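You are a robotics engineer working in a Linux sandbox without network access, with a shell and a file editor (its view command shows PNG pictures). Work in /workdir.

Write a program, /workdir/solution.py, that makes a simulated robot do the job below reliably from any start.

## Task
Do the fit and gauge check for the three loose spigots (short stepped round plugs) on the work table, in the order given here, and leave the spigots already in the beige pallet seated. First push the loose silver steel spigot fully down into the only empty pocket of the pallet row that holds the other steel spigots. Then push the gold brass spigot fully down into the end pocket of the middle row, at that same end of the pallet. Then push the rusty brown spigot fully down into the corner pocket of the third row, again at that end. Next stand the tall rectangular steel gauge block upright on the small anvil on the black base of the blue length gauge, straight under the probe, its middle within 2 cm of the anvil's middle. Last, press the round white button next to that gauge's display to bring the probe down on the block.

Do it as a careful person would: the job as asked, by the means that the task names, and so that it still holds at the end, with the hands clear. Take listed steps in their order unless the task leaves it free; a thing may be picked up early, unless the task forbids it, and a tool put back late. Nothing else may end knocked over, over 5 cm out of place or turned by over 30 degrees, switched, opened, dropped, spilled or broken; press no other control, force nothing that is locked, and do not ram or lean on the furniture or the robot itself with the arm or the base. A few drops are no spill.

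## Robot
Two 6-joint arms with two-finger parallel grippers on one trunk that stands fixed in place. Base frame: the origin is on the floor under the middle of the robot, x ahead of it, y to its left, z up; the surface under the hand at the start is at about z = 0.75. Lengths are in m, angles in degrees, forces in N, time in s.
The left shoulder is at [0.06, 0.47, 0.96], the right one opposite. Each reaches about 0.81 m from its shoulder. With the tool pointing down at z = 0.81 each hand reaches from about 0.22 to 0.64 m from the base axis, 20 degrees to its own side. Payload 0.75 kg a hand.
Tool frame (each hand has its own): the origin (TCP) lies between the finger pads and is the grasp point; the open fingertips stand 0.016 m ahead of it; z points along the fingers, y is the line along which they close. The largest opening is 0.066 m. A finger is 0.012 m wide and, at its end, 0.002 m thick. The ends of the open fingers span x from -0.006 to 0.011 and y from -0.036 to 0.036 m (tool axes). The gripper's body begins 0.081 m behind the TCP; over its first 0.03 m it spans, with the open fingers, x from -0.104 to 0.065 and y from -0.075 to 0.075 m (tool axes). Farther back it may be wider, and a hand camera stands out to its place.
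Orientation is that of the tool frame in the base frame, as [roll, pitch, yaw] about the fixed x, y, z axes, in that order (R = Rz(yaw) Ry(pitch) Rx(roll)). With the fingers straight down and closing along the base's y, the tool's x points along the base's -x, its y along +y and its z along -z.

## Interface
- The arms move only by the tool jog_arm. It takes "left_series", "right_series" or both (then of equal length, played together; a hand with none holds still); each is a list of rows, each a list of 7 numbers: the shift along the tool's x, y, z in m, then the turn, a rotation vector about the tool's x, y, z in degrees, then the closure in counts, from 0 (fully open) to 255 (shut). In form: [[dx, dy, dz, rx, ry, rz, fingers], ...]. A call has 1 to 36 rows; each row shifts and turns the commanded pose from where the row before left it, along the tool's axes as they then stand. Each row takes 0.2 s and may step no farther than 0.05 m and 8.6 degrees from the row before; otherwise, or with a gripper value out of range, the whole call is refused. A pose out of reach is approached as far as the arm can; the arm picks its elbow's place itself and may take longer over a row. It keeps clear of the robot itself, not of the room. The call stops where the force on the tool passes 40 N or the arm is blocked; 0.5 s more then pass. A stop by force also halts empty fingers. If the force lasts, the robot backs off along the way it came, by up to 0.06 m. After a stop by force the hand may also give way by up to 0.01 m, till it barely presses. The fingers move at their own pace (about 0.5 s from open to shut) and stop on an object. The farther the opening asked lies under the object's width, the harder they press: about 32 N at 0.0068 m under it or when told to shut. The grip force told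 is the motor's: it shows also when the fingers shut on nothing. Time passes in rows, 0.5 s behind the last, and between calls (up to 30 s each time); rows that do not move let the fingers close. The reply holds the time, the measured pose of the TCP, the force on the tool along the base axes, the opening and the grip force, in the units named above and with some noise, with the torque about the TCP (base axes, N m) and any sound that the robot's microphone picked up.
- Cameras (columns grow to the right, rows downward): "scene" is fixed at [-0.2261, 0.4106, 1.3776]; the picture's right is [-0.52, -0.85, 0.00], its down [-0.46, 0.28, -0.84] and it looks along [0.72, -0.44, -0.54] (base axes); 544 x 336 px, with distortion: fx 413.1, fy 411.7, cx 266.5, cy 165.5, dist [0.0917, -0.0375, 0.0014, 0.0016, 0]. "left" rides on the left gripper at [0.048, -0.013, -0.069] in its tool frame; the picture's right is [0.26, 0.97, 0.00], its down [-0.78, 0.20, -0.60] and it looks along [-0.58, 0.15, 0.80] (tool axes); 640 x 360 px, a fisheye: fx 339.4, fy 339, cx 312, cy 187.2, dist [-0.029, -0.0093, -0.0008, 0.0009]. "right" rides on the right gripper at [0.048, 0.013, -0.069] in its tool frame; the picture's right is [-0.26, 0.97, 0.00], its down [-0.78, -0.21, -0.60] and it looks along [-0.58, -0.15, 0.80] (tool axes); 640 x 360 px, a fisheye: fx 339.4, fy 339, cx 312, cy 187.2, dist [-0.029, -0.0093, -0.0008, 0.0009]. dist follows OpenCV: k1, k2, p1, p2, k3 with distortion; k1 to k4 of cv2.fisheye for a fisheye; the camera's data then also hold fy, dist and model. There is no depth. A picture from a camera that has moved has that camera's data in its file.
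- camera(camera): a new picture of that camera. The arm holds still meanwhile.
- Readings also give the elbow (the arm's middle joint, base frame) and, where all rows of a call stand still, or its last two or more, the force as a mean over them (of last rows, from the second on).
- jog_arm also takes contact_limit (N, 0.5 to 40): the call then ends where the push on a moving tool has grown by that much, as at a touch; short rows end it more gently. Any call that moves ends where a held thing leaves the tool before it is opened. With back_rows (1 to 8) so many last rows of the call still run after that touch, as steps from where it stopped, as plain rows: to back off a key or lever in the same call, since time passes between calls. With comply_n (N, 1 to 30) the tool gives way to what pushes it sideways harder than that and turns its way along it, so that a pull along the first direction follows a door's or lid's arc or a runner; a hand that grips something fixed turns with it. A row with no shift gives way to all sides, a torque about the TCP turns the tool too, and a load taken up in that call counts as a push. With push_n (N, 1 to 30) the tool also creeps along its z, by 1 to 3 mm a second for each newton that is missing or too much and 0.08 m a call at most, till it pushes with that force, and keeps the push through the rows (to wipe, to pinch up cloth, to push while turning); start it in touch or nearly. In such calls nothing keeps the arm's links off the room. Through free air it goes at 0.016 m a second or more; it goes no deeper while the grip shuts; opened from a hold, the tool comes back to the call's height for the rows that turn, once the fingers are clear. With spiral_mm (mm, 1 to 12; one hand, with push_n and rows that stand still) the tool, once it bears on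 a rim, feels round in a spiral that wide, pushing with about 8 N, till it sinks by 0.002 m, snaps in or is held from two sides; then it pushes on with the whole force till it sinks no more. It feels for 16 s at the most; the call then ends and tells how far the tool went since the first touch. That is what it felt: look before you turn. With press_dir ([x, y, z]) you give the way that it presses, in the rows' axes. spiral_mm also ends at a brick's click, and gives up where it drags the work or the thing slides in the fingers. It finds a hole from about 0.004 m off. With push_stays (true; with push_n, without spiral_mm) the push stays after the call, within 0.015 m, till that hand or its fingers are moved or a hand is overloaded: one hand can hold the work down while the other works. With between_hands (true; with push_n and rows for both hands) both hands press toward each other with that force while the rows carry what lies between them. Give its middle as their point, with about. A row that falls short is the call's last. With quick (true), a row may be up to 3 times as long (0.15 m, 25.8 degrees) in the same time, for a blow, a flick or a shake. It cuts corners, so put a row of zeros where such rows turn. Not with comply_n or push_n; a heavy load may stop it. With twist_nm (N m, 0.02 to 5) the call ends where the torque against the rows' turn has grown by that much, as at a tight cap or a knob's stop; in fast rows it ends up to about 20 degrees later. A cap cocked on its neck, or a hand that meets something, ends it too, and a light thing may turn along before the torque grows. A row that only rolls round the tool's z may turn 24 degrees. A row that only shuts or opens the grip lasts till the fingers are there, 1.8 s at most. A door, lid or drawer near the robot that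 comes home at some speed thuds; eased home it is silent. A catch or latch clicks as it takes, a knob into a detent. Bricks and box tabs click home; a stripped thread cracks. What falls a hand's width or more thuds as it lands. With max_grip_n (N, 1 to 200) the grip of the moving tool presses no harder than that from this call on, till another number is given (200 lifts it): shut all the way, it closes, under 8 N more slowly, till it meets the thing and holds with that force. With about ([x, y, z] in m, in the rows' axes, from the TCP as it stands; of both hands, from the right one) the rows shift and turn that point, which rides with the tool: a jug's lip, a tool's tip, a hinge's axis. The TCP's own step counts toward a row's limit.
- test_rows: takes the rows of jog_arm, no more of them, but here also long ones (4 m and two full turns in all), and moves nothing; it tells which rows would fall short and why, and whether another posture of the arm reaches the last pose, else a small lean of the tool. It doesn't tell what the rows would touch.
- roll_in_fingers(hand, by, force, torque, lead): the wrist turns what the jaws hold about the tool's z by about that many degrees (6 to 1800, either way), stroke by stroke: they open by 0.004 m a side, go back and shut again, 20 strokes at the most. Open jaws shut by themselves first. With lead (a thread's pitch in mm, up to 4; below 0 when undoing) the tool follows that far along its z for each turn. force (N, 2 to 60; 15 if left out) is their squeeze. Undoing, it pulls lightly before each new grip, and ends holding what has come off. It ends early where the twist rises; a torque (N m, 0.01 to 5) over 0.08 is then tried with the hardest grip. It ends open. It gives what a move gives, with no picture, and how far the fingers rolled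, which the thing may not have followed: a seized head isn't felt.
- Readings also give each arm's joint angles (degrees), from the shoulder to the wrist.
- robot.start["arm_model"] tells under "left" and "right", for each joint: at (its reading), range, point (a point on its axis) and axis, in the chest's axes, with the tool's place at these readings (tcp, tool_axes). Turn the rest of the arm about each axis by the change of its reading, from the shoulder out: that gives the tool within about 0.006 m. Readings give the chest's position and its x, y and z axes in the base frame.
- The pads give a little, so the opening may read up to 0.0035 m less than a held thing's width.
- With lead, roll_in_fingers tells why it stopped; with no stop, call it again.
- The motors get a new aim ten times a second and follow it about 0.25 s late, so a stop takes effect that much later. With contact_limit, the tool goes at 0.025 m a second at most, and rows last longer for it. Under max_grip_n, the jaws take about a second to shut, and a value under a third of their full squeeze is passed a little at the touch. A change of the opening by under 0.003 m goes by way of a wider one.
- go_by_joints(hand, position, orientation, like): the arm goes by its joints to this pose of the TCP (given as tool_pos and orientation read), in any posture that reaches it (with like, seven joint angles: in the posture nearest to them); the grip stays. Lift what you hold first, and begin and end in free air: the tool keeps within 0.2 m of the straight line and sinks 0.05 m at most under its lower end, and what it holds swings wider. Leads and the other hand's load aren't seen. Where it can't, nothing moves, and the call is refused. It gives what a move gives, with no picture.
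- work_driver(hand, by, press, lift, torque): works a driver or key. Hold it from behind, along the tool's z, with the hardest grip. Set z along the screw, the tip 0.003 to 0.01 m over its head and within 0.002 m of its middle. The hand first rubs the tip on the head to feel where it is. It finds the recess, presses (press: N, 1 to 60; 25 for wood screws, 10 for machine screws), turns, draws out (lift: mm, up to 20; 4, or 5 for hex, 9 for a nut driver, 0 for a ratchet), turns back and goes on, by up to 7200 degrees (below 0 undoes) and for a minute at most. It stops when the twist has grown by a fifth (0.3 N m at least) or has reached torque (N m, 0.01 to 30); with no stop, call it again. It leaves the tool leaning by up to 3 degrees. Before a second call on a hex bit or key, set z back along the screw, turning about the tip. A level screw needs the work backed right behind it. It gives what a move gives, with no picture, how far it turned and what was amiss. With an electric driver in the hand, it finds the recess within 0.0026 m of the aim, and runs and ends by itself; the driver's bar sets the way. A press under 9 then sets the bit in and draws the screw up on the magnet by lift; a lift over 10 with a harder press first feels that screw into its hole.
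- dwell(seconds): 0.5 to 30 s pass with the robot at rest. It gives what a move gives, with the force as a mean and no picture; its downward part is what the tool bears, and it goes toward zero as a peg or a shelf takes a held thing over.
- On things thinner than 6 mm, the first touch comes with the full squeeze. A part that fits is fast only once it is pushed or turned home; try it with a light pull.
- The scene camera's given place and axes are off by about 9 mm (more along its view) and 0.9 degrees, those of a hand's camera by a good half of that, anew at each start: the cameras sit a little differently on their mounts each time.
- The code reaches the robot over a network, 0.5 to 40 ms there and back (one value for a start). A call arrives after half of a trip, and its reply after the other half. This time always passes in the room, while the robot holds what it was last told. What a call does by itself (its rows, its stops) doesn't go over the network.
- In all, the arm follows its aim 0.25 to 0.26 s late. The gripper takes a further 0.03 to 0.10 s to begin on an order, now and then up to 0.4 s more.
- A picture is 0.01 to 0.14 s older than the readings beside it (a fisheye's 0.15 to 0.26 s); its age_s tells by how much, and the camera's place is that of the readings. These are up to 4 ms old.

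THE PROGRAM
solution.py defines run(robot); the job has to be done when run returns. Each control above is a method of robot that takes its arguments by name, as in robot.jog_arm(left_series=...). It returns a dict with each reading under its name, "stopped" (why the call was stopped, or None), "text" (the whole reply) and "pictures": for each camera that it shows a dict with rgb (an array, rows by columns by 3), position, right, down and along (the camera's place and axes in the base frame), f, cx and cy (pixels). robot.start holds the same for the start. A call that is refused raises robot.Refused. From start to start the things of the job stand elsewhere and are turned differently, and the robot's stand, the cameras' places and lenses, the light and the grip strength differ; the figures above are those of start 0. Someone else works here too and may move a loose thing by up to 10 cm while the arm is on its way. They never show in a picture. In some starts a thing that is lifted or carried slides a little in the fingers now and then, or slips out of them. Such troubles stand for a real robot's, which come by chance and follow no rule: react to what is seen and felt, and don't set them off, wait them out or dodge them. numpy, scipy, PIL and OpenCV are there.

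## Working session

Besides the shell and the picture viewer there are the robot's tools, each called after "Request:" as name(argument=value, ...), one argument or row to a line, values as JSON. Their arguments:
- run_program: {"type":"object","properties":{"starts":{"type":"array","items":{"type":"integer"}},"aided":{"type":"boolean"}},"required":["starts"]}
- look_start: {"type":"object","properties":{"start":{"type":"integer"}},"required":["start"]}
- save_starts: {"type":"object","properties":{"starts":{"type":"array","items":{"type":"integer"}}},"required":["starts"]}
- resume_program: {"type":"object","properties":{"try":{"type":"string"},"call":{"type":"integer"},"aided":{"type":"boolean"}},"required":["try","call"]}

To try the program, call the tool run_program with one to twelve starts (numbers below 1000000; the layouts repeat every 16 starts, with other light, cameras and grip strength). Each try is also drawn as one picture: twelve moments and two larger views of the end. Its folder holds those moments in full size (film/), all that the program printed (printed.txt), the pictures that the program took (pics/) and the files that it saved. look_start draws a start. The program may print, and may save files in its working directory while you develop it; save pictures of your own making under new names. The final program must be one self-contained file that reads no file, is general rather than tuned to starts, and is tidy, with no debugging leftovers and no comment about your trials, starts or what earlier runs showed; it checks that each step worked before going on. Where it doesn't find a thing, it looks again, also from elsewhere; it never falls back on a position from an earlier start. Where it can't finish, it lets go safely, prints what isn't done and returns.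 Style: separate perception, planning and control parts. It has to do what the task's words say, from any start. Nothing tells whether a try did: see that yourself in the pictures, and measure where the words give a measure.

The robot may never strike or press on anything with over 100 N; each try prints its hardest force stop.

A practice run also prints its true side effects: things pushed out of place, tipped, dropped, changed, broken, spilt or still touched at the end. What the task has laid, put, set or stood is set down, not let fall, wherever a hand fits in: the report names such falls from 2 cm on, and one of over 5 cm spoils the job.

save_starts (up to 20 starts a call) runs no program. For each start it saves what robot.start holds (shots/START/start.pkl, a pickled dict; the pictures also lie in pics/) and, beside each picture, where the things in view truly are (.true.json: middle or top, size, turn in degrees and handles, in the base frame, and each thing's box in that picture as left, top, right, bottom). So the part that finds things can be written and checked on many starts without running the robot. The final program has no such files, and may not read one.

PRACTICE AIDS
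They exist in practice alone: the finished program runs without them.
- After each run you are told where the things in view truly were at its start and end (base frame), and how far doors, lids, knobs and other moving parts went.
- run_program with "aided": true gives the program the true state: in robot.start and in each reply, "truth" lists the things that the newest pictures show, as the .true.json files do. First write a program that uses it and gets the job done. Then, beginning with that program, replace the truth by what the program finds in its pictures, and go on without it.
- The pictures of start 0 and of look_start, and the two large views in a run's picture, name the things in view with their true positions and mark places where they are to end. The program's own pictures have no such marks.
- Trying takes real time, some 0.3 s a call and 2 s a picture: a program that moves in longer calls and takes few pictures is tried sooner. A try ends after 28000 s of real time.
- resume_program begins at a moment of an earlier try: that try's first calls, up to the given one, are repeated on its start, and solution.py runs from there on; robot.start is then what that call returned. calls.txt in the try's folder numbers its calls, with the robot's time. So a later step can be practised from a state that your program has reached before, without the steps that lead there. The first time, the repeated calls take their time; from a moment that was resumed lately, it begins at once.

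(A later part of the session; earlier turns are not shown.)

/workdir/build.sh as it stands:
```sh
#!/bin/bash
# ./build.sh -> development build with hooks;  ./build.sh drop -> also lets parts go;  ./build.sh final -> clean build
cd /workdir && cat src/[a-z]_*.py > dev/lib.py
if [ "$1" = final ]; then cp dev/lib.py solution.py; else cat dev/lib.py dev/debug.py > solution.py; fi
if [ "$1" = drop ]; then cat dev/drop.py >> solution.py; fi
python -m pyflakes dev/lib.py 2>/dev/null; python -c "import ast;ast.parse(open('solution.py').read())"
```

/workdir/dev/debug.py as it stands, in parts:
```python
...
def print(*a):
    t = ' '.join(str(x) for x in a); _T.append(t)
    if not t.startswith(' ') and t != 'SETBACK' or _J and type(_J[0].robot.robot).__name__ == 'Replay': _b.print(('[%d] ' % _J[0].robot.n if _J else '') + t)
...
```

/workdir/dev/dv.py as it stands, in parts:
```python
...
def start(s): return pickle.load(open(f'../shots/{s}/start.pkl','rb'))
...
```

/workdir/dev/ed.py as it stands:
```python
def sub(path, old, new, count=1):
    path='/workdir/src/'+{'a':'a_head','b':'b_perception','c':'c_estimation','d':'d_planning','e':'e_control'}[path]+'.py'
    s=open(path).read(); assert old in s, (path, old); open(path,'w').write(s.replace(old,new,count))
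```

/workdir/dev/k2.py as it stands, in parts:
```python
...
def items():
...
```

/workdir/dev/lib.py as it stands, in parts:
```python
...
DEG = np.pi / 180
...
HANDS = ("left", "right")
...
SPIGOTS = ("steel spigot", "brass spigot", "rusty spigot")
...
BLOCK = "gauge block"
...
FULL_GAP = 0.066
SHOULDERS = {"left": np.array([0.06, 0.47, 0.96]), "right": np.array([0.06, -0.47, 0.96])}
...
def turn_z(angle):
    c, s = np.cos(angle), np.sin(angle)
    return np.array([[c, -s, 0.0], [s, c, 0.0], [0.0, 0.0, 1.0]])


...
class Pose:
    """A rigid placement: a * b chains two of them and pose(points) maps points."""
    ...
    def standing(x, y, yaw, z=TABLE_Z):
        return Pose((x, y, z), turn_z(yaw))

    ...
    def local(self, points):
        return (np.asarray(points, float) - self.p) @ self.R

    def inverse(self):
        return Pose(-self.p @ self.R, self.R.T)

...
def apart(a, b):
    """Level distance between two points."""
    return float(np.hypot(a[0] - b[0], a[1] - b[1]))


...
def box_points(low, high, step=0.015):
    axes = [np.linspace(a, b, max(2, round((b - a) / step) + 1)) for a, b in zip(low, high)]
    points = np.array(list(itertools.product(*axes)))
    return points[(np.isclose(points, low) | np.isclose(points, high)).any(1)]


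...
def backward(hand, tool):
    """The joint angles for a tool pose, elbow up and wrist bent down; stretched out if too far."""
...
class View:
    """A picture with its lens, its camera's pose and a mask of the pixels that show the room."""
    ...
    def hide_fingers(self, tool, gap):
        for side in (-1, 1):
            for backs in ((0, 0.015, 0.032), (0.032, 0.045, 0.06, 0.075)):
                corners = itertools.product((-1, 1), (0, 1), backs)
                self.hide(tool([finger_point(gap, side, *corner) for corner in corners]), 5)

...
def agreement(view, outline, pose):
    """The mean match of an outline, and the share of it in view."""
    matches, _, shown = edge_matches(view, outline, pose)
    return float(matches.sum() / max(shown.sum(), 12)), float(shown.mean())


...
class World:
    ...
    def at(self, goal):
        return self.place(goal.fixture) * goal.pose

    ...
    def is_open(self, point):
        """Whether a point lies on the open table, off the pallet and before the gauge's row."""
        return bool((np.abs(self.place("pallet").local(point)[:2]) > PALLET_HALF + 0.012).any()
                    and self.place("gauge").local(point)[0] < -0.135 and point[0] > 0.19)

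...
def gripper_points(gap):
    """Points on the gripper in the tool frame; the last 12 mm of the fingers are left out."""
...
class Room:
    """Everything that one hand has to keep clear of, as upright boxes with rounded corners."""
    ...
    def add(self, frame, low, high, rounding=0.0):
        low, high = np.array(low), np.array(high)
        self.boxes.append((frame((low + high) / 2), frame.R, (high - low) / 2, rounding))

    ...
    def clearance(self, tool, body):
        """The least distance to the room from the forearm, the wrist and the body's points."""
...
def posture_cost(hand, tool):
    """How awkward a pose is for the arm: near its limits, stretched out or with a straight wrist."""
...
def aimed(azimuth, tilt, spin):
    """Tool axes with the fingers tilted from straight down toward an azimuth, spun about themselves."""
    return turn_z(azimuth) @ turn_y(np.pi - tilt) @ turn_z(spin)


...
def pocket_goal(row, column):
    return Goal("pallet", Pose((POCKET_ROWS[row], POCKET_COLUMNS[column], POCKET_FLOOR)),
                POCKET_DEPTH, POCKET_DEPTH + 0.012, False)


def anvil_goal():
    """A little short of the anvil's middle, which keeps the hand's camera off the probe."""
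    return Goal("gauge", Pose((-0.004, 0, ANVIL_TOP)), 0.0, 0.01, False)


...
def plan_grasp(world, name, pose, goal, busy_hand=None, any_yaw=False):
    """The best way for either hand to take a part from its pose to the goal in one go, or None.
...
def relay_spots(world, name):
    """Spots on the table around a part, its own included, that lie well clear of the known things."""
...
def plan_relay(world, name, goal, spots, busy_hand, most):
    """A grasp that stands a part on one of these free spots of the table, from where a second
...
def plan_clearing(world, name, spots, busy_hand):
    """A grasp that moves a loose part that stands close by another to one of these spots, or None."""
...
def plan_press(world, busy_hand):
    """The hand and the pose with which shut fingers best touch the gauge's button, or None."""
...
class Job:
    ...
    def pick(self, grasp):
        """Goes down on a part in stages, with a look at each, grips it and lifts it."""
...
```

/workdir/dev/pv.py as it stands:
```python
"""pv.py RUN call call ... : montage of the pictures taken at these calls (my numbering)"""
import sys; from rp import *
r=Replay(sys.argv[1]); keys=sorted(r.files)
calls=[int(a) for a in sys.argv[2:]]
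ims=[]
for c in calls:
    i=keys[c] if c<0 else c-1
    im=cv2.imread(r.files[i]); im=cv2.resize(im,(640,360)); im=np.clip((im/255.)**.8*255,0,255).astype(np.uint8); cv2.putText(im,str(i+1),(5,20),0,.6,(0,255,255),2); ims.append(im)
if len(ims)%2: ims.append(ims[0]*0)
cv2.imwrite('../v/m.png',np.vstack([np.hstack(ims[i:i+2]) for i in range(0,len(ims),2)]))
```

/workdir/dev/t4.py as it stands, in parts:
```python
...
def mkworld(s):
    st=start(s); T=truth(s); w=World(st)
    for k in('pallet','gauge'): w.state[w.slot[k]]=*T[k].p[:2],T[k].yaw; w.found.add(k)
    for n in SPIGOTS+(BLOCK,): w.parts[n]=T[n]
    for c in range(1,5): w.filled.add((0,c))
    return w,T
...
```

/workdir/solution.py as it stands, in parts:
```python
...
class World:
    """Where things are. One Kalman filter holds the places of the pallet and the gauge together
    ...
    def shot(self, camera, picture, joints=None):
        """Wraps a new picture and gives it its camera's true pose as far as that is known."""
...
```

```bash
cd /workdir/dev && cat > t5.py <<'E'
from t4 import *
import sys
def synth(seed):
    rng=np.random.default_rng(seed); s=seed%16
    w,T=mkworld(s); g=T['gauge']
    if s!=14: g=Pose.standing(*(g.p[:2]+rng.choice([0,0,.05,-.05])*np.array([0,1])),0)
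    pal=g*Pose((-.265,rng.uniform(.26,.49),0))
    for k,v in(('pallet',pal),('gauge',g)): w.state[w.slot[k]]=*v.p[:2],v.yaw
    w.parts={}
    box={SPIGOTS[0]:((-.05,.07),(-.33,-.24)),SPIGOTS[1]:((-.13,-.04),(-.33,-.23)),SPIGOTS[2]:((-.13,-.02),(-.44,-.32)),BLOCK:((-.09,.11),(-.5,-.28))}
    for n,(bx,by) in box.items():
        for _ in range(500):
            p=pal((rng.uniform(*bx),rng.uniform(*by),0))
            if all(apart(p,o.p)>.06 for o in w.parts.values()): break
        w.parts[n]=Pose.standing(*p[:2],rng.uniform(-3.14,3.14))
    n=list(box)[rng.integers(4)]
    for _ in range(500):
        p=w.parts[n].p+turn_z(rng.uniform(0,6.28))[:,0]*rng.uniform(.03,.1)
        if all(apart(p,o.p)>.05 for k,o in w.parts.items() if k!=n) and all(w.is_open(p+d) for d in box_points((-.02,-.02,0),(.02,.02,0),1)) and g.local(p)[0]>-.43:
            w.parts[n]=Pose.standing(*p[:2],rng.uniform(-3.14,3.14)); break
    return w
def choose(w,name,goal,busy):
    pose=w.parts[name]
    grasp=plan_grasp(w,name,pose,goal,busy)
    if grasp is None or grasp.cost>(5 if name==BLOCK else 3):
        spots=relay_spots(w,name)
        most=grasp.cost-.7 if grasp else np.inf
        grasp=plan_relay(w,name,goal,spots,busy,most) or grasp
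        grasp=grasp or plan_clearing(w,name,spots,busy)
    return grasp
if __name__=='__main__':
  for seed in range(int(sys.argv[1]),int(sys.argv[2])):
    w=synth(seed); busy=None; out=[]; t=time.time()
    for i,n in enumerate(SPIGOTS+(BLOCK,)):
        goal=pocket_goal(i,0) if i<3 else anvil_goal()
        for k in range(5):
            g=choose(w,n,goal,busy)
            if g is None: out.append('%s NONE at %s goal %s'%(n[:2],w.parts[n].p[:2].round(2),w.at(goal).p[:2].round(2))); break
            busy=g.hand; out.append('%s%s %s %.1f'%(g.name[:2],'' if g.goal is goal else '~',g.hand[0],g.cost))
            w.parts[g.name]=g.place*g.pick.inverse()*g.part
            q=w.parts[g.name]; w.parts[g.name]=Pose(q.p,turn_z(q.yaw))
            if g.goal is goal: w.home.add(n); break
        else: out.append('LOOP')
    print(seed,seed%16,' | '.join(out),'press',plan_press(w,busy) is not None,'%.0fs'%(time.time()-t),flush=True)
E
(timeout 560 python t5.py 0 64 > t5a.txt 2>&1 &) ; timeout 560 python t5.py 64 128 > t5b.txt 2>&1; sleep 3; cat t5a.txt t5b.txt | wc -l; cat t5a.txt t5b.txt | grep -E "NONE|LOOP|False|Error"; cat t5a.txt t5b.txt | grep -c "~"
```

```text
92
30 14 st r 0.7 | br r 1.7 | ru NONE at [ 0.11 -0.34] goal [ 0.41 -0.29] | ga~ r 1.2 | ga r 3.7 press True 6s
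78 14 st r 0.6 | br r 0.6 | ru NONE at [ 0.17 -0.31] goal [ 0.44 -0.26] | ga~ r 1.1 | ga r 3.7 press True 10s
94 14 st r 0.4 | br NONE at [ 0.18 -0.29] goal [ 0.35 -0.22] | ru r 2.9 | ga~ r 0.3 | ga r 3.7 press True 7s
23
```

```bash
cd /workdir && cat dev/drop.py; cat > dev/blind.py <<'E'


# ---- development: the scene camera finds nothing
_discover = World.discover
def _discover2(self, shot):
    if shot.camera != 'scene':
        _discover(self, shot)
        print('  discover', shot.camera, sorted(self.found))
World.discover = _discover2
_note_parts = World.note_parts
World.note_parts = lambda self, view, *a: _note_parts(self, view, *a) if view.fisheye else {}
E
sed -i 's|^python -m pyflakes|if [ "$1" = blind ]; then cat dev/blind.py >> solution.py; fi\npython -m pyflakes|' build.sh; ./build.sh blind; tail -12 solution.py
```

```text
# ---- development: lets one spigot and the block go once, where they topple
_dropped = set()
_carry = Job.carry
def _carry2(self):
    name, arm, grip = self.held.name, self.arm, self.held.grip
    rng = np.random.default_rng(int(abs(self.robot.start['pictures']['scene']['position'][0]) * 1e6))
    victim = SPIGOTS[rng.integers(3)]
    if name in _dropped or self.held.grasp.goal.lift == LIFT or name not in (victim, BLOCK):
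        return _carry(self)
    _dropped.add(name)
    follow = arm.follow
    def cut(legs):
        tools = [t for a, b in zip([arm.tool] + sum(legs, []), sum(legs, [])) for t in straight(a, b, 0.002)]
        if name == BLOCK:
            out = np.array([-0.125 - self.world.place('gauge').local(t(grip.p))[0] for t in tools]); want = rng.uniform(0.0, 0.014)
        else:
            out = np.array([(np.abs(self.world.place('pallet').local(t(grip.p))[:2]) - PALLET_HALF).max() for t in tools]); want = rng.uniform(0.001, 0.014)
        k = max(1, int(np.argmax(out <= want)))
        follow([tools[k % 7:k + 1:7]])
        print('DROP', name, '%.0f mm before the edge' % (out[k] * 1e3))
        arm.open(FULL_GAP); arm.slide(PAD, arm.tool(PAD) + 0.03 * UP - 0.02 * arm.tool.R[:, 2]); arm.open(0)
        raise Setback('dropped for the test')
    arm.follow = cut
    try: _carry(self)
    finally: del arm.follow
Job.carry = _carry2
            _pickle.dump((dict(robot.start), rec.log), open('log.pkl', 'wb'))


# ---- development: the scene camera finds nothing
_discover = World.discover
def _discover2(self, shot):
    if shot.camera != 'scene':
        _discover(self, shot)
        print('  discover', shot.camera, sorted(self.found))
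World.discover = _discover2
_note_parts = World.note_parts
World.note_parts = lambda self, view, *a: _note_parts(self, view, *a) if view.fisheye else {}
```

Request:
run_program(
  starts=[48,57,61,62],
  aided=true,
)

```text
start 48: the program ran to its end; ended at 655 s after 257 calls; force stops 0; side effects: none; picture: runs/017_start48/film.png
truly, at the start (base frame, m): steel spigot middle [0.478, 0.162, 0.765], turned 145.0 degrees; fifth front pallet pocket top [0.327, 0.284, 0.767], turned -91.0 degrees; brass spigot middle [0.343, 0.148, 0.765], turned -75.0 degrees; fifth middle pallet pocket top [0.395, 0.283, 0.767], turned -91.0 degrees; rusty spigot middle [0.406, 0.104, 0.765], turned -72.0 degrees; fifth back pallet pocket top [0.489, 0.281, 0.767], turned -91.0 degrees; gauge block middle [0.329, 0.036, 0.775], turned -71.0 degrees; gauge anvil top [0.7, 0.165, 0.785], turned -90.0 degrees; white measure button middle [0.606, 0.13, 0.776], slid to -0.0 (shut 0.0, open 0.004); green wheel button middle [0.615, 0.005, 0.814], slid to -0.0 (shut 0.0, open 0.004); red stop button middle [0.615, -0.05, 0.814], slid to -0.0 (shut 0.0, open 0.004); blue cycle button middle [0.615, -0.105, 0.814], slid to -0.0 (shut 0.0, open 0.004); steel spigot middle [0.326, 0.356, 0.783], turned -89.0 degrees; hatch switch middle [0.615, -0.175, 0.822], turned to 0.0 degrees (shut 0.0, open 90.0); steel spigot middle [0.331, 0.428, 0.783], turned -91.0 degrees; yellow reset button middle [0.674, -0.105, 0.814], slid to -0.0 (shut 0.0, open 0.004)
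truly, at the end (base frame, m): steel spigot middle [0.328, 0.284, 0.783], turned 147.0 degrees; fifth front pallet pocket top [0.327, 0.284, 0.767], turned -91.0 degrees; brass spigot middle [0.398, 0.282, 0.783], turned -89.0 degrees; fifth middle pallet pocket top [0.395, 0.283, 0.767], turned -91.0 degrees; rusty spigot middle [0.492, 0.279, 0.783], turned -70.0 degrees; fifth back pallet pocket top [0.489, 0.281, 0.767], turned -91.0 degrees; gauge block middle [0.698, 0.163, 0.81], turned -96.0 degrees; gauge anvil top [0.7, 0.165, 0.785], turned -90.0 degrees; white measure button middle [0.606, 0.13, 0.776], slid to -0.0 (shut 0.0, open 0.004); vice jaw middle [0.289, -0.54, 0.82], slid to 0.0 (shut 0.0, open 0.08); vice screw bar middle [0.215, -0.54, 0.796], turned to 0.0 degrees (shut 0.0, open 200.0); steel spigot middle [0.331, 0.428, 0.783], turned -91.0 degrees; steel spigot middle [0.326, 0.356, 0.783], turned -89.0 degrees; parts pallet middle [0.43, 0.426, 0.765], turned -91.0 degrees; press ram middle [0.7, -0.43, 0.991], slid to -0.0 (shut 0.0, open 0.073)
truly, parts that move: white measure button slides from 0 (shut) to 4 (open) mm: -0 at the start, -0 to 4 on the way, -0 at the end; green wheel button slides from 0 (shut) to 4 (open) mm: -0 at the start, -0 to -0 on the way, -0 at the end; red stop button slides from 0 (shut) to 4 (open) mm: -0 at the start, -0 to -0 on the way, -0 at the end; blue cycle button slides from 0 (shut) to 4 (open) mm: -0 at the start, -0 to -0 on the way, -0 at the end; hatch switch turns from 0 (shut) to 90 (open) degrees: 0 at the start, 0 to 0 on the way, 0 at the end; yellow reset button slides from 0 (shut) to 4 (open) mm: -0 at the start, -0 to -0 on the way, -0 at the end; chuck switch turns from 0 (shut) to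 90 (open) degrees: 0 at the start, 0 to 0 on the way, 0 at the end; press ram slides from 0 (shut) to 73 (open) mm: -0 at the start, -0 to -0 on the way, -0 at the end
[41] Setback: the pallet wasn't found.
[128] Setback: the left arm stopped (stopped in row 15 (left hand): the held thing left the tool; the commanded pose is now the measured one).
[254] The job is done.
[257] calls 257 cpu 118 wall 1112

start 57: the program ran to its end; ended at 420 s after 179 calls; force stops 0; side effects: none; picture: runs/017_start57/film.png
truly, at the start (base frame, m): steel spigot middle [0.44, 0.299, 0.765], turned 3.0 degrees; fifth front pallet pocket top [0.335, 0.43, 0.767], turned -90.0 degrees; brass spigot middle [0.369, 0.271, 0.765], turned 146.0 degrees; fifth middle pallet pocket top [0.403, 0.43, 0.767], turned -90.0 degrees; rusty spigot middle [0.336, 0.131, 0.765], turned -90.0 degrees; fifth back pallet pocket top [0.497, 0.43, 0.767], turned -90.0 degrees; gauge block middle [0.517, 0.143, 0.775], turned -20.0 degrees; gauge anvil top [0.7, 0.265, 0.785], turned -90.0 degrees; white measure button middle [0.606, 0.23, 0.776], slid to -0.0 (shut 0.0, open 0.004); steel spigot middle [0.335, 0.502, 0.783], turned -90.0 degrees; steel spigot middle [0.335, 0.574, 0.783], turned -90.0 degrees; parts pallet middle [0.435, 0.574, 0.765], turned -90.0 degrees; red stop button middle [0.615, 0.05, 0.814], slid to -0.0 (shut 0.0, open 0.004); blue cycle button middle [0.615, -0.005, 0.814], slid to -0.0 (shut 0.0, open 0.004); green wheel button middle [0.615, 0.105, 0.814], slid to -0.0 (shut 0.0, open 0.004); hatch switch middle [0.615, -0.075, 0.822], turned to 0.0 degrees (shut 0.0, open 90.0)
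truly, at the end (base frame, m): steel spigot middle [0.338, 0.43, 0.783], turned 7.0 degrees; fifth front pallet pocket top [0.335, 0.43, 0.767], turned -90.0 degrees; brass spigot middle [0.404, 0.428, 0.783], turned 149.0 degrees; fifth middle pallet pocket top [0.403, 0.43, 0.767], turned -90.0 degrees; rusty spigot middle [0.498, 0.431, 0.783], turned -85.0 degrees; fifth back pallet pocket top [0.497, 0.43, 0.767], turned -90.0 degrees; gauge block middle [0.699, 0.262, 0.81], turned 2.0 degrees; gauge anvil top [0.7, 0.265, 0.785], turned -90.0 degrees; white measure button middle [0.606, 0.23, 0.776], slid to -0.0 (shut 0.0, open 0.004); vice jaw middle [0.29, -0.44, 0.82], slid to 0.0 (shut 0.0, open 0.08); vice screw bar middle [0.215, -0.44, 0.796], turned to 0.0 degrees (shut 0.0, open 200.0); steel spigot middle [0.335, 0.502, 0.783], turned -90.0 degrees; steel spigot middle [0.335, 0.574, 0.783], turned -90.0 degrees; steel spigot middle [0.335, 0.646, 0.783], turned -90.0 degrees; parts pallet middle [0.435, 0.574, 0.765], turned -90.0 degrees; steel spigot middle [0.335, 0.718, 0.783], turned -90.0 degrees
truly, parts that move: white measure button slides from 0 (shut) to 4 (open) mm: -0 at the start, -0 to 4 on the way, -0 at the end; red stop button slides from 0 (shut) to 4 (open) mm: -0 at the start, -0 to -0 on the way, -0 at the end; blue cycle button slides from 0 (shut) to 4 (open) mm: -0 at the start, -0 to -0 on the way, -0 at the end; green wheel button slides from 0 (shut) to 4 (open) mm: -0 at the start, -0 to -0 on the way, -0 at the end; hatch switch turns from 0 (shut) to 90 (open) degrees: 0 at the start, 0 to 0 on the way, 0 at the end; chuck switch turns from 0 (shut) to 90 (open) degrees: 0 at the start, 0 to 0 on the way, 0 at the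 end; press ram slides from 0 (shut) to 73 (open) mm: -0 at the start, -0 to -0 on the way, -0 at the end; vice jaw slides from 0 (shut) to 80 (open) mm: 0 at the start, 0 to 0 on the way, 0 at the end
[178] The job is done.
[179] calls 179 cpu 47 wall 664

start 61: the program ran to its end; ended at 529 s after 201 calls; force stops 0; side effects: none; picture: runs/017_start61/film.png
truly, at the start (base frame, m): steel spigot middle [0.411, -0.141, 0.765], turned 18.0 degrees; fifth front pallet pocket top [0.335, 0.014, 0.767], turned -90.0 degrees; brass spigot middle [0.34, -0.087, 0.765], turned 163.0 degrees; fifth middle pallet pocket top [0.403, 0.014, 0.767], turned -90.0 degrees; rusty spigot middle [0.386, -0.279, 0.765], turned 7.0 degrees; fifth back pallet pocket top [0.497, 0.014, 0.767], turned -90.0 degrees; gauge block middle [0.441, -0.342, 0.775], turned 162.0 degrees; gauge anvil top [0.7, -0.335, 0.785], turned -90.0 degrees; white measure button middle [0.606, -0.37, 0.776], slid to -0.0 (shut 0.0, open 0.004); steel spigot middle [0.335, 0.086, 0.783], turned -90.0 degrees; steel spigot middle [0.335, 0.158, 0.783], turned -90.0 degrees; parts pallet middle [0.435, 0.158, 0.765], turned -90.0 degrees; steel spigot middle [0.335, 0.23, 0.783], turned -90.0 degrees; steel spigot middle [0.335, 0.302, 0.783], turned -90.0 degrees; second table drawer middle [0.42, 0.023, 0.63], slid to 0.0 (shut 0.0, open 0.34); gauge probe middle [0.7, -0.335, 0.975], slid to 0.0 (shut 0.0, open 0.11)
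truly, at the end (base frame, m): steel spigot middle [0.337, 0.017, 0.783], turned 23.0 degrees; fifth front pallet pocket top [0.335, 0.014, 0.767], turned -90.0 degrees; brass spigot middle [0.405, 0.017, 0.783], turned 173.0 degrees; fifth middle pallet pocket top [0.403, 0.014, 0.767], turned -90.0 degrees; rusty spigot middle [0.5, 0.015, 0.783], turned -27.0 degrees; fifth back pallet pocket top [0.497, 0.014, 0.767], turned -90.0 degrees; gauge block middle [0.7, -0.336, 0.81], turned 161.0 degrees; gauge anvil top [0.7, -0.335, 0.785], turned -90.0 degrees; white measure button middle [0.606, -0.37, 0.776], slid to -0.0 (shut 0.0, open 0.004); steel spigot middle [0.335, 0.302, 0.783], turned -90.0 degrees; steel spigot middle [0.335, 0.23, 0.783], turned -90.0 degrees; steel spigot middle [0.335, 0.158, 0.783], turned -90.0 degrees
truly, parts that move: white measure button slides from 0 (shut) to 4 (open) mm: -0 at the start, -0 to 3.5 on the way, -0 at the end; second table drawer slides from 0 (shut) to 340 (open) mm: 0 at the start, 0 to 0 on the way, 0 at the end; gauge probe slides from 0 (shut) to 110 (open) mm: 0 at the start, 0 to 43.8 on the way, 0 at the end; first table drawer slides from 0 (shut) to 340 (open) mm: 0 at the start, 0 to 0 on the way, 0 at the end; green wheel button slides from 0 (shut) to 4 (open) mm: -0 at the start, -0 to -0 on the way, -0 at the end; red stop button slides from 0 (shut) to 4 (open) mm: -0 at the start, -0 to -0 on the way, -0 at the end; blue cycle button slides from 0 (shut) to 4 (open) mm: -0 at the start, -0 to -0 on the way, -0 at the end; hatch switch turns from 0 (shut) to 90 (open) degrees: 0 at the start, 0 to 0 on the way, 0 at the end
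[126] Setback: the rusty spigot isn't where it was.
[200] The job is done.
[201] calls 201 cpu 65 wall 833

start 62: the program ran to its end; ended at 486 s after 189 calls; force stops 0; side effects: none; picture: runs/017_start62/film.png
truly, at the start (base frame, m): steel spigot middle [0.395, -0.271, 0.765], turned 1.0 degrees; fifth front pallet pocket top [0.424, -0.05, 0.767], turned -135.0 degrees; brass spigot middle [0.326, -0.134, 0.765], turned 94.0 degrees; fifth middle pallet pocket top [0.472, -0.098, 0.767], turned -135.0 degrees; rusty spigot middle [0.303, -0.215, 0.765], turned -95.0 degrees; fifth back pallet pocket top [0.538, -0.165, 0.767], turned -135.0 degrees; gauge block middle [0.31, -0.308, 0.775], turned 95.0 degrees; gauge anvil top [0.435, -0.555, 0.785], turned -135.0 degrees; white measure button middle [0.344, -0.513, 0.776], slid to -0.0 (shut 0.0, open 0.004); gauge probe middle [0.435, -0.555, 0.975], slid to 0.0 (shut 0.0, open 0.11); green wheel button middle [0.262, -0.608, 0.814], slid to -0.0 (shut 0.0, open 0.004)
truly, at the end (base frame, m): steel spigot middle [0.426, -0.048, 0.783], turned -1.0 degrees; fifth front pallet pocket top [0.424, -0.05, 0.767], turned -135.0 degrees; brass spigot middle [0.474, -0.097, 0.783], turned 97.0 degrees; fifth middle pallet pocket top [0.472, -0.098, 0.767], turned -135.0 degrees; rusty spigot middle [0.541, -0.163, 0.783], turned -84.0 degrees; fifth back pallet pocket top [0.538, -0.165, 0.767], turned -135.0 degrees; gauge block middle [0.434, -0.553, 0.81], turned 123.0 degrees; gauge anvil top [0.435, -0.555, 0.785], turned -135.0 degrees; white measure button middle [0.344, -0.513, 0.776], slid to -0.0 (shut 0.0, open 0.004); gauge probe middle [0.435, -0.555,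 0.975], slid to 0.0 (shut 0.0, open 0.11); green wheel button middle [0.262, -0.608, 0.814], slid to -0.0 (shut 0.0, open 0.004); red stop button middle [0.223, -0.647, 0.814], slid to -0.0 (shut 0.0, open 0.004); blue cycle button middle [0.184, -0.686, 0.814], slid to -0.0 (shut 0.0, open 0.004); yellow reset button middle [0.226, -0.728, 0.814], slid to -0.0 (shut 0.0, open 0.004); hatch switch middle [0.134, -0.735, 0.822], turned to 0.0 degrees (shut 0.0, open 90.0); main switch middle [0.203, -0.804, 0.821], turned to 90.0 degrees (shut 0.0, open 90.0)
truly, parts that move: white measure button slides from 0 (shut) to 4 (open) mm: -0 at the start, -0 to 4 on the way, -0 at the end; gauge probe slides from 0 (shut) to 110 (open) mm: 0 at the start, 0 to 42 on the way, 0 at the end; green wheel button slides from 0 (shut) to 4 (open) mm: -0 at the start, -0 to -0 on the way, -0 at the end; red stop button slides from 0 (shut) to 4 (open) mm: -0 at the start, -0 to -0 on the way, -0 at the end; blue cycle button slides from 0 (shut) to 4 (open) mm: -0 at the start, -0 to -0 on the way, -0 at the end; yellow reset button slides from 0 (shut) to 4 (open) mm: -0 at the start, -0 to -0 on the way, -0 at the end; hatch switch turns from 0 (shut) to 90 (open) degrees: 0 at the start, 0 to 0 on the way, 0 at the end; main switch turns from 0 (shut) to 90 (open) degrees: 90 at the start, 90 to 90 on the way, 90 at the end
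[188] The job is done.
[189] calls 189 cpu 57 wall 774
```

```bash
cd /workdir && grep -nE "discover|Setback|left\]|right\]" runs/017_start48/trace.txt | head -44 | tr '\n' ';'; cd dev; python pv.py 017_start48 $(grep -E "^  \[[0-9]+ left\]" ../runs/017_start48/trace.txt | head -4 | sed 's/[^0-9]//g')
```

```text
5:  [21 left];6:  discover left [];8:  [23 left];9:  discover left [];11:  [25 left];12:  discover left [];14:  [27 left];15:  discover left ['gauge'];17:  [29 left];18:  discover left ['gauge'];21:  [32 right];22:  discover right ['gauge'];24:  [34 right];25:  discover right ['gauge'];27:  [36 right];28:  discover right ['gauge'];30:  [38 right];31:  discover right ['gauge'];33:  [40 right];34:  discover right ['gauge'];36:Setback: the pallet wasn't found.;38:  [42 right];41:  [45 left];42:  discover left ['gauge'];44:  [47 left];45:  discover left ['gauge'];47:  [49 left];48:  discover left ['gauge'];50:  [51 left];51:  discover left ['gauge'];53:  [53 left];54:  discover left ['gauge'];57:  [56 right];58:  discover right ['gauge'];60:  [58 right];61:  discover right ['gauge'];63:  [60 right];64:  discover right ['gauge'];66:  [62 right];67:  discover right ['gauge'];69:  [64 right];70:  discover right ['gauge', 'pallet'];73:  [68 left];74:  discover left ['gauge', 'pallet'];
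```

View /workdir/v/m.png

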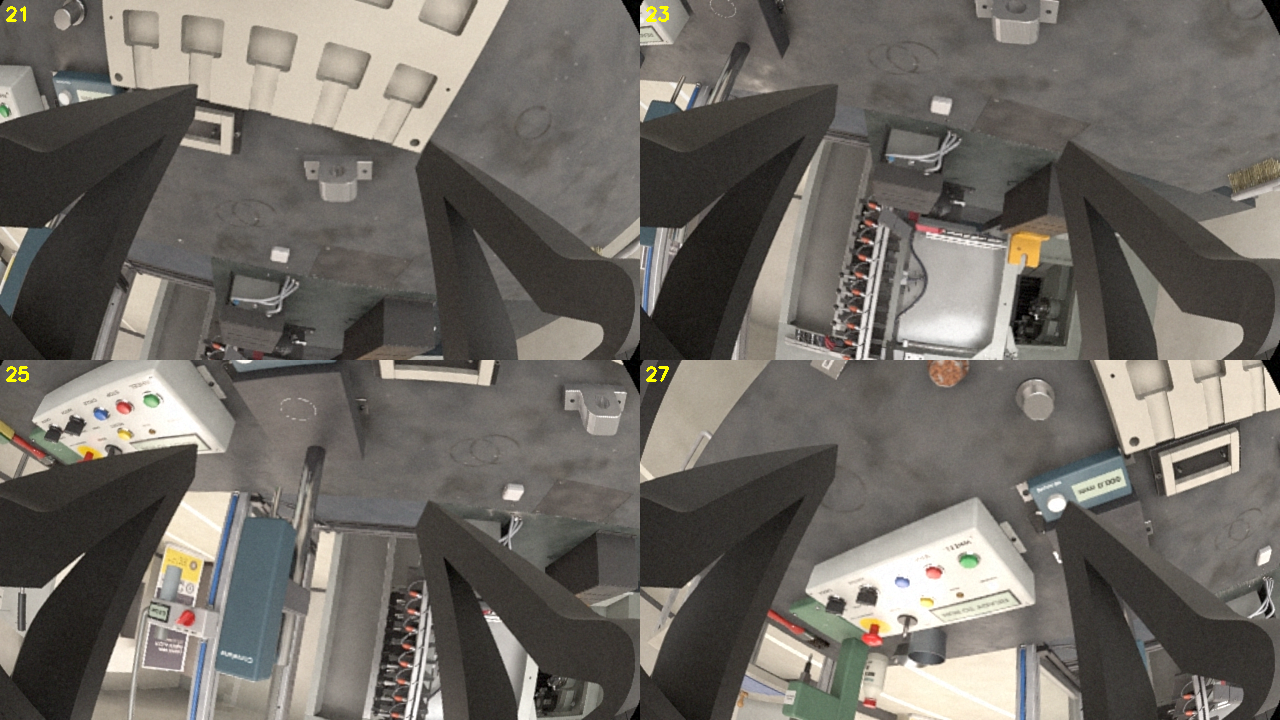

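```bash
cd /workdir/dev && cat > t6.py <<'E'
from t4 import *
def poses(hand,L):
    inward=-np.sign(SHOULDERS[hand][1])
    return [Pose(SHOULDERS[hand]+turn_z(inward*a*DEG)@(r,0,0.13),aimed(inward*a*DEG,t*DEG,0)) for a,r,t in L]
L=[(0,.2,0),(0,.26,18),(-25,.2,0),(30,.24,0),(25,.3,18),(55,.38,0),(45,.44,15)]
for h in HANDS: print([round(float(posture_cost(h,p)),1) for p in poses(h,L)], [(backward(h,p)/DEG).round().astype(int).tolist() for p in poses(h,L)])
for s in range(16):
    w,T=mkworld(s); st=start(s); out=[]
    for h in HANDS:
        room=Room(w,h); o=[]
        for p in poses(h,L):
            v=View(st['pictures'][h]); v.pose=p*w.mounts[h]; v.hide_fingers(p,FULL_GAP)
            o.append('%d%d'%(min(9,10*agreement(v,pallet_outline,T['pallet'])[1]),min(9,10*agreement(v,gauge_outline,T['gauge'])[1])))
        out.append(' '.join(o)+' cl %.2f'%min(room.clearance(p,gripper_points(FULL_GAP)) for p in poses(h,L)))
    print('%2d'%s,' | '.join(out))
E
python t6.py
```

```text
[0.0, 0.0, 0.0, 0.0, 0.0, 0.0, 0.0] [[0, -30, 112, 0, 98, 0], [0, -30, 114, 0, 78, 0], [25, -30, 112, 0, 98, 0], [-30, -22, 107, 0, 96, 0], [-25, -23, 109, 0, 76, 0], [-55, 4, 79, 0, 97, 0], [-45, 6, 78, 0, 81, 0]]
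[0.0, 0.0, 0.0, 0.0, 0.0, 0.0, 0.0] [[0, -30, 112, 0, 98, 0], [0, -30, 114, 0, 78, 0], [-25, -30, 112, 0, 98, 0], [30, -22, 107, 0, 96, 0], [25, -23, 109, 0, 76, 0], [55, 4, 79, 0, 97, 0], [45, 6, 78, 0, 81, 0]]
 0 80 49 64 99 49 31 09 cl 0.14 | 00 05 00 00 50 39 29 cl 0.14
 1 50 10 10 60 40 79 20 cl 0.14 | 20 09 09 19 79 59 69 cl 0.14
 2 60 30 20 50 50 89 39 cl 0.14 | 20 18 09 09 89 76 69 cl 0.14
 3 30 10 00 40 50 79 41 cl 0.14 | 40 19 09 39 69 79 59 cl 0.14
 4 40 10 10 50 40 79 21 cl 0.14 | 20 09 09 29 79 69 69 cl 0.14
 5 30 00 00 30 60 79 40 cl 0.14 | 40 19 09 49 59 79 49 cl 0.14
 6 70 30 30 70 50 79 29 cl 0.14 | 10 09 09 09 79 62 59 cl 0.14
 7 50 10 10 60 40 79 20 cl 0.14 | 20 09 09 19 79 59 69 cl 0.14
 8 60 23 20 50 50 89 49 cl 0.14 | 30 19 06 09 88 71 69 cl 0.14
 9 80 67 88 99 49 19 09 cl 0.14 | 00 00 00 00 10 29 08 cl 0.14
10 40 10 00 40 50 79 40 cl 0.14 | 40 19 09 29 69 79 59 cl 0.14
11 80 49 74 99 49 31 09 cl 0.14 | 00 05 00 00 40 39 19 cl 0.14
12 30 00 00 30 60 79 50 cl 0.14 | 40 19 09 49 59 79 49 cl 0.14
13 60 30 20 50 50 89 33 cl 0.14 | 25 15 03 09 89 79 69 cl 0.14
14 10 50 00 50 60 70 80 cl 0.14 | 29 70 19 59 40 80 90 cl 0.07
15 70 30 30 70 50 79 29 cl 0.14 | 00 09 09 09 89 63 59 cl 0.14
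```

```bash
cd /workdir/dev && python - <<'E'
from ed import sub
sub('d','''turn_z(inward * azimuth * DEG) @ (reach, 0, 0.06),''','''turn_z(inward * azimuth * DEG) @ (reach, 0, 0.13),''')
sub('d','''((0, 0.33, 15), (0, 0.42, 40), (25, 0.45, 40), (45, 0.45, 15), (45, 0.52, 40))]''','''((0, 0.22, 0), (30, 0.24, 0), (55, 0.38, 0), (25, 0.3, 18), (0, 0.26, 18))]''')
E
cd /workdir && ./build.sh drop && cat dev/blind.py >> solution.py && grep -n "def overview_poses" -A7 solution.py
```

```text
1221:def overview_poses(hand):
1222-    """High poses near the robot from which a hand's camera sweeps its half of the table."""
1223-    inward = -np.sign(SHOULDERS[hand][1])
1224-    return [Pose(SHOULDERS[hand] + turn_z(inward * azimuth * DEG) @ (reach, 0, 0.13),
1225-                 aimed(inward * azimuth * DEG, tilt * DEG, 0))
1226-            for azimuth, reach, tilt in ((0, 0.22, 0), (30, 0.24, 0), (55, 0.38, 0), (25, 0.3, 18), (0, 0.26, 18))]
1227-
1228-
```

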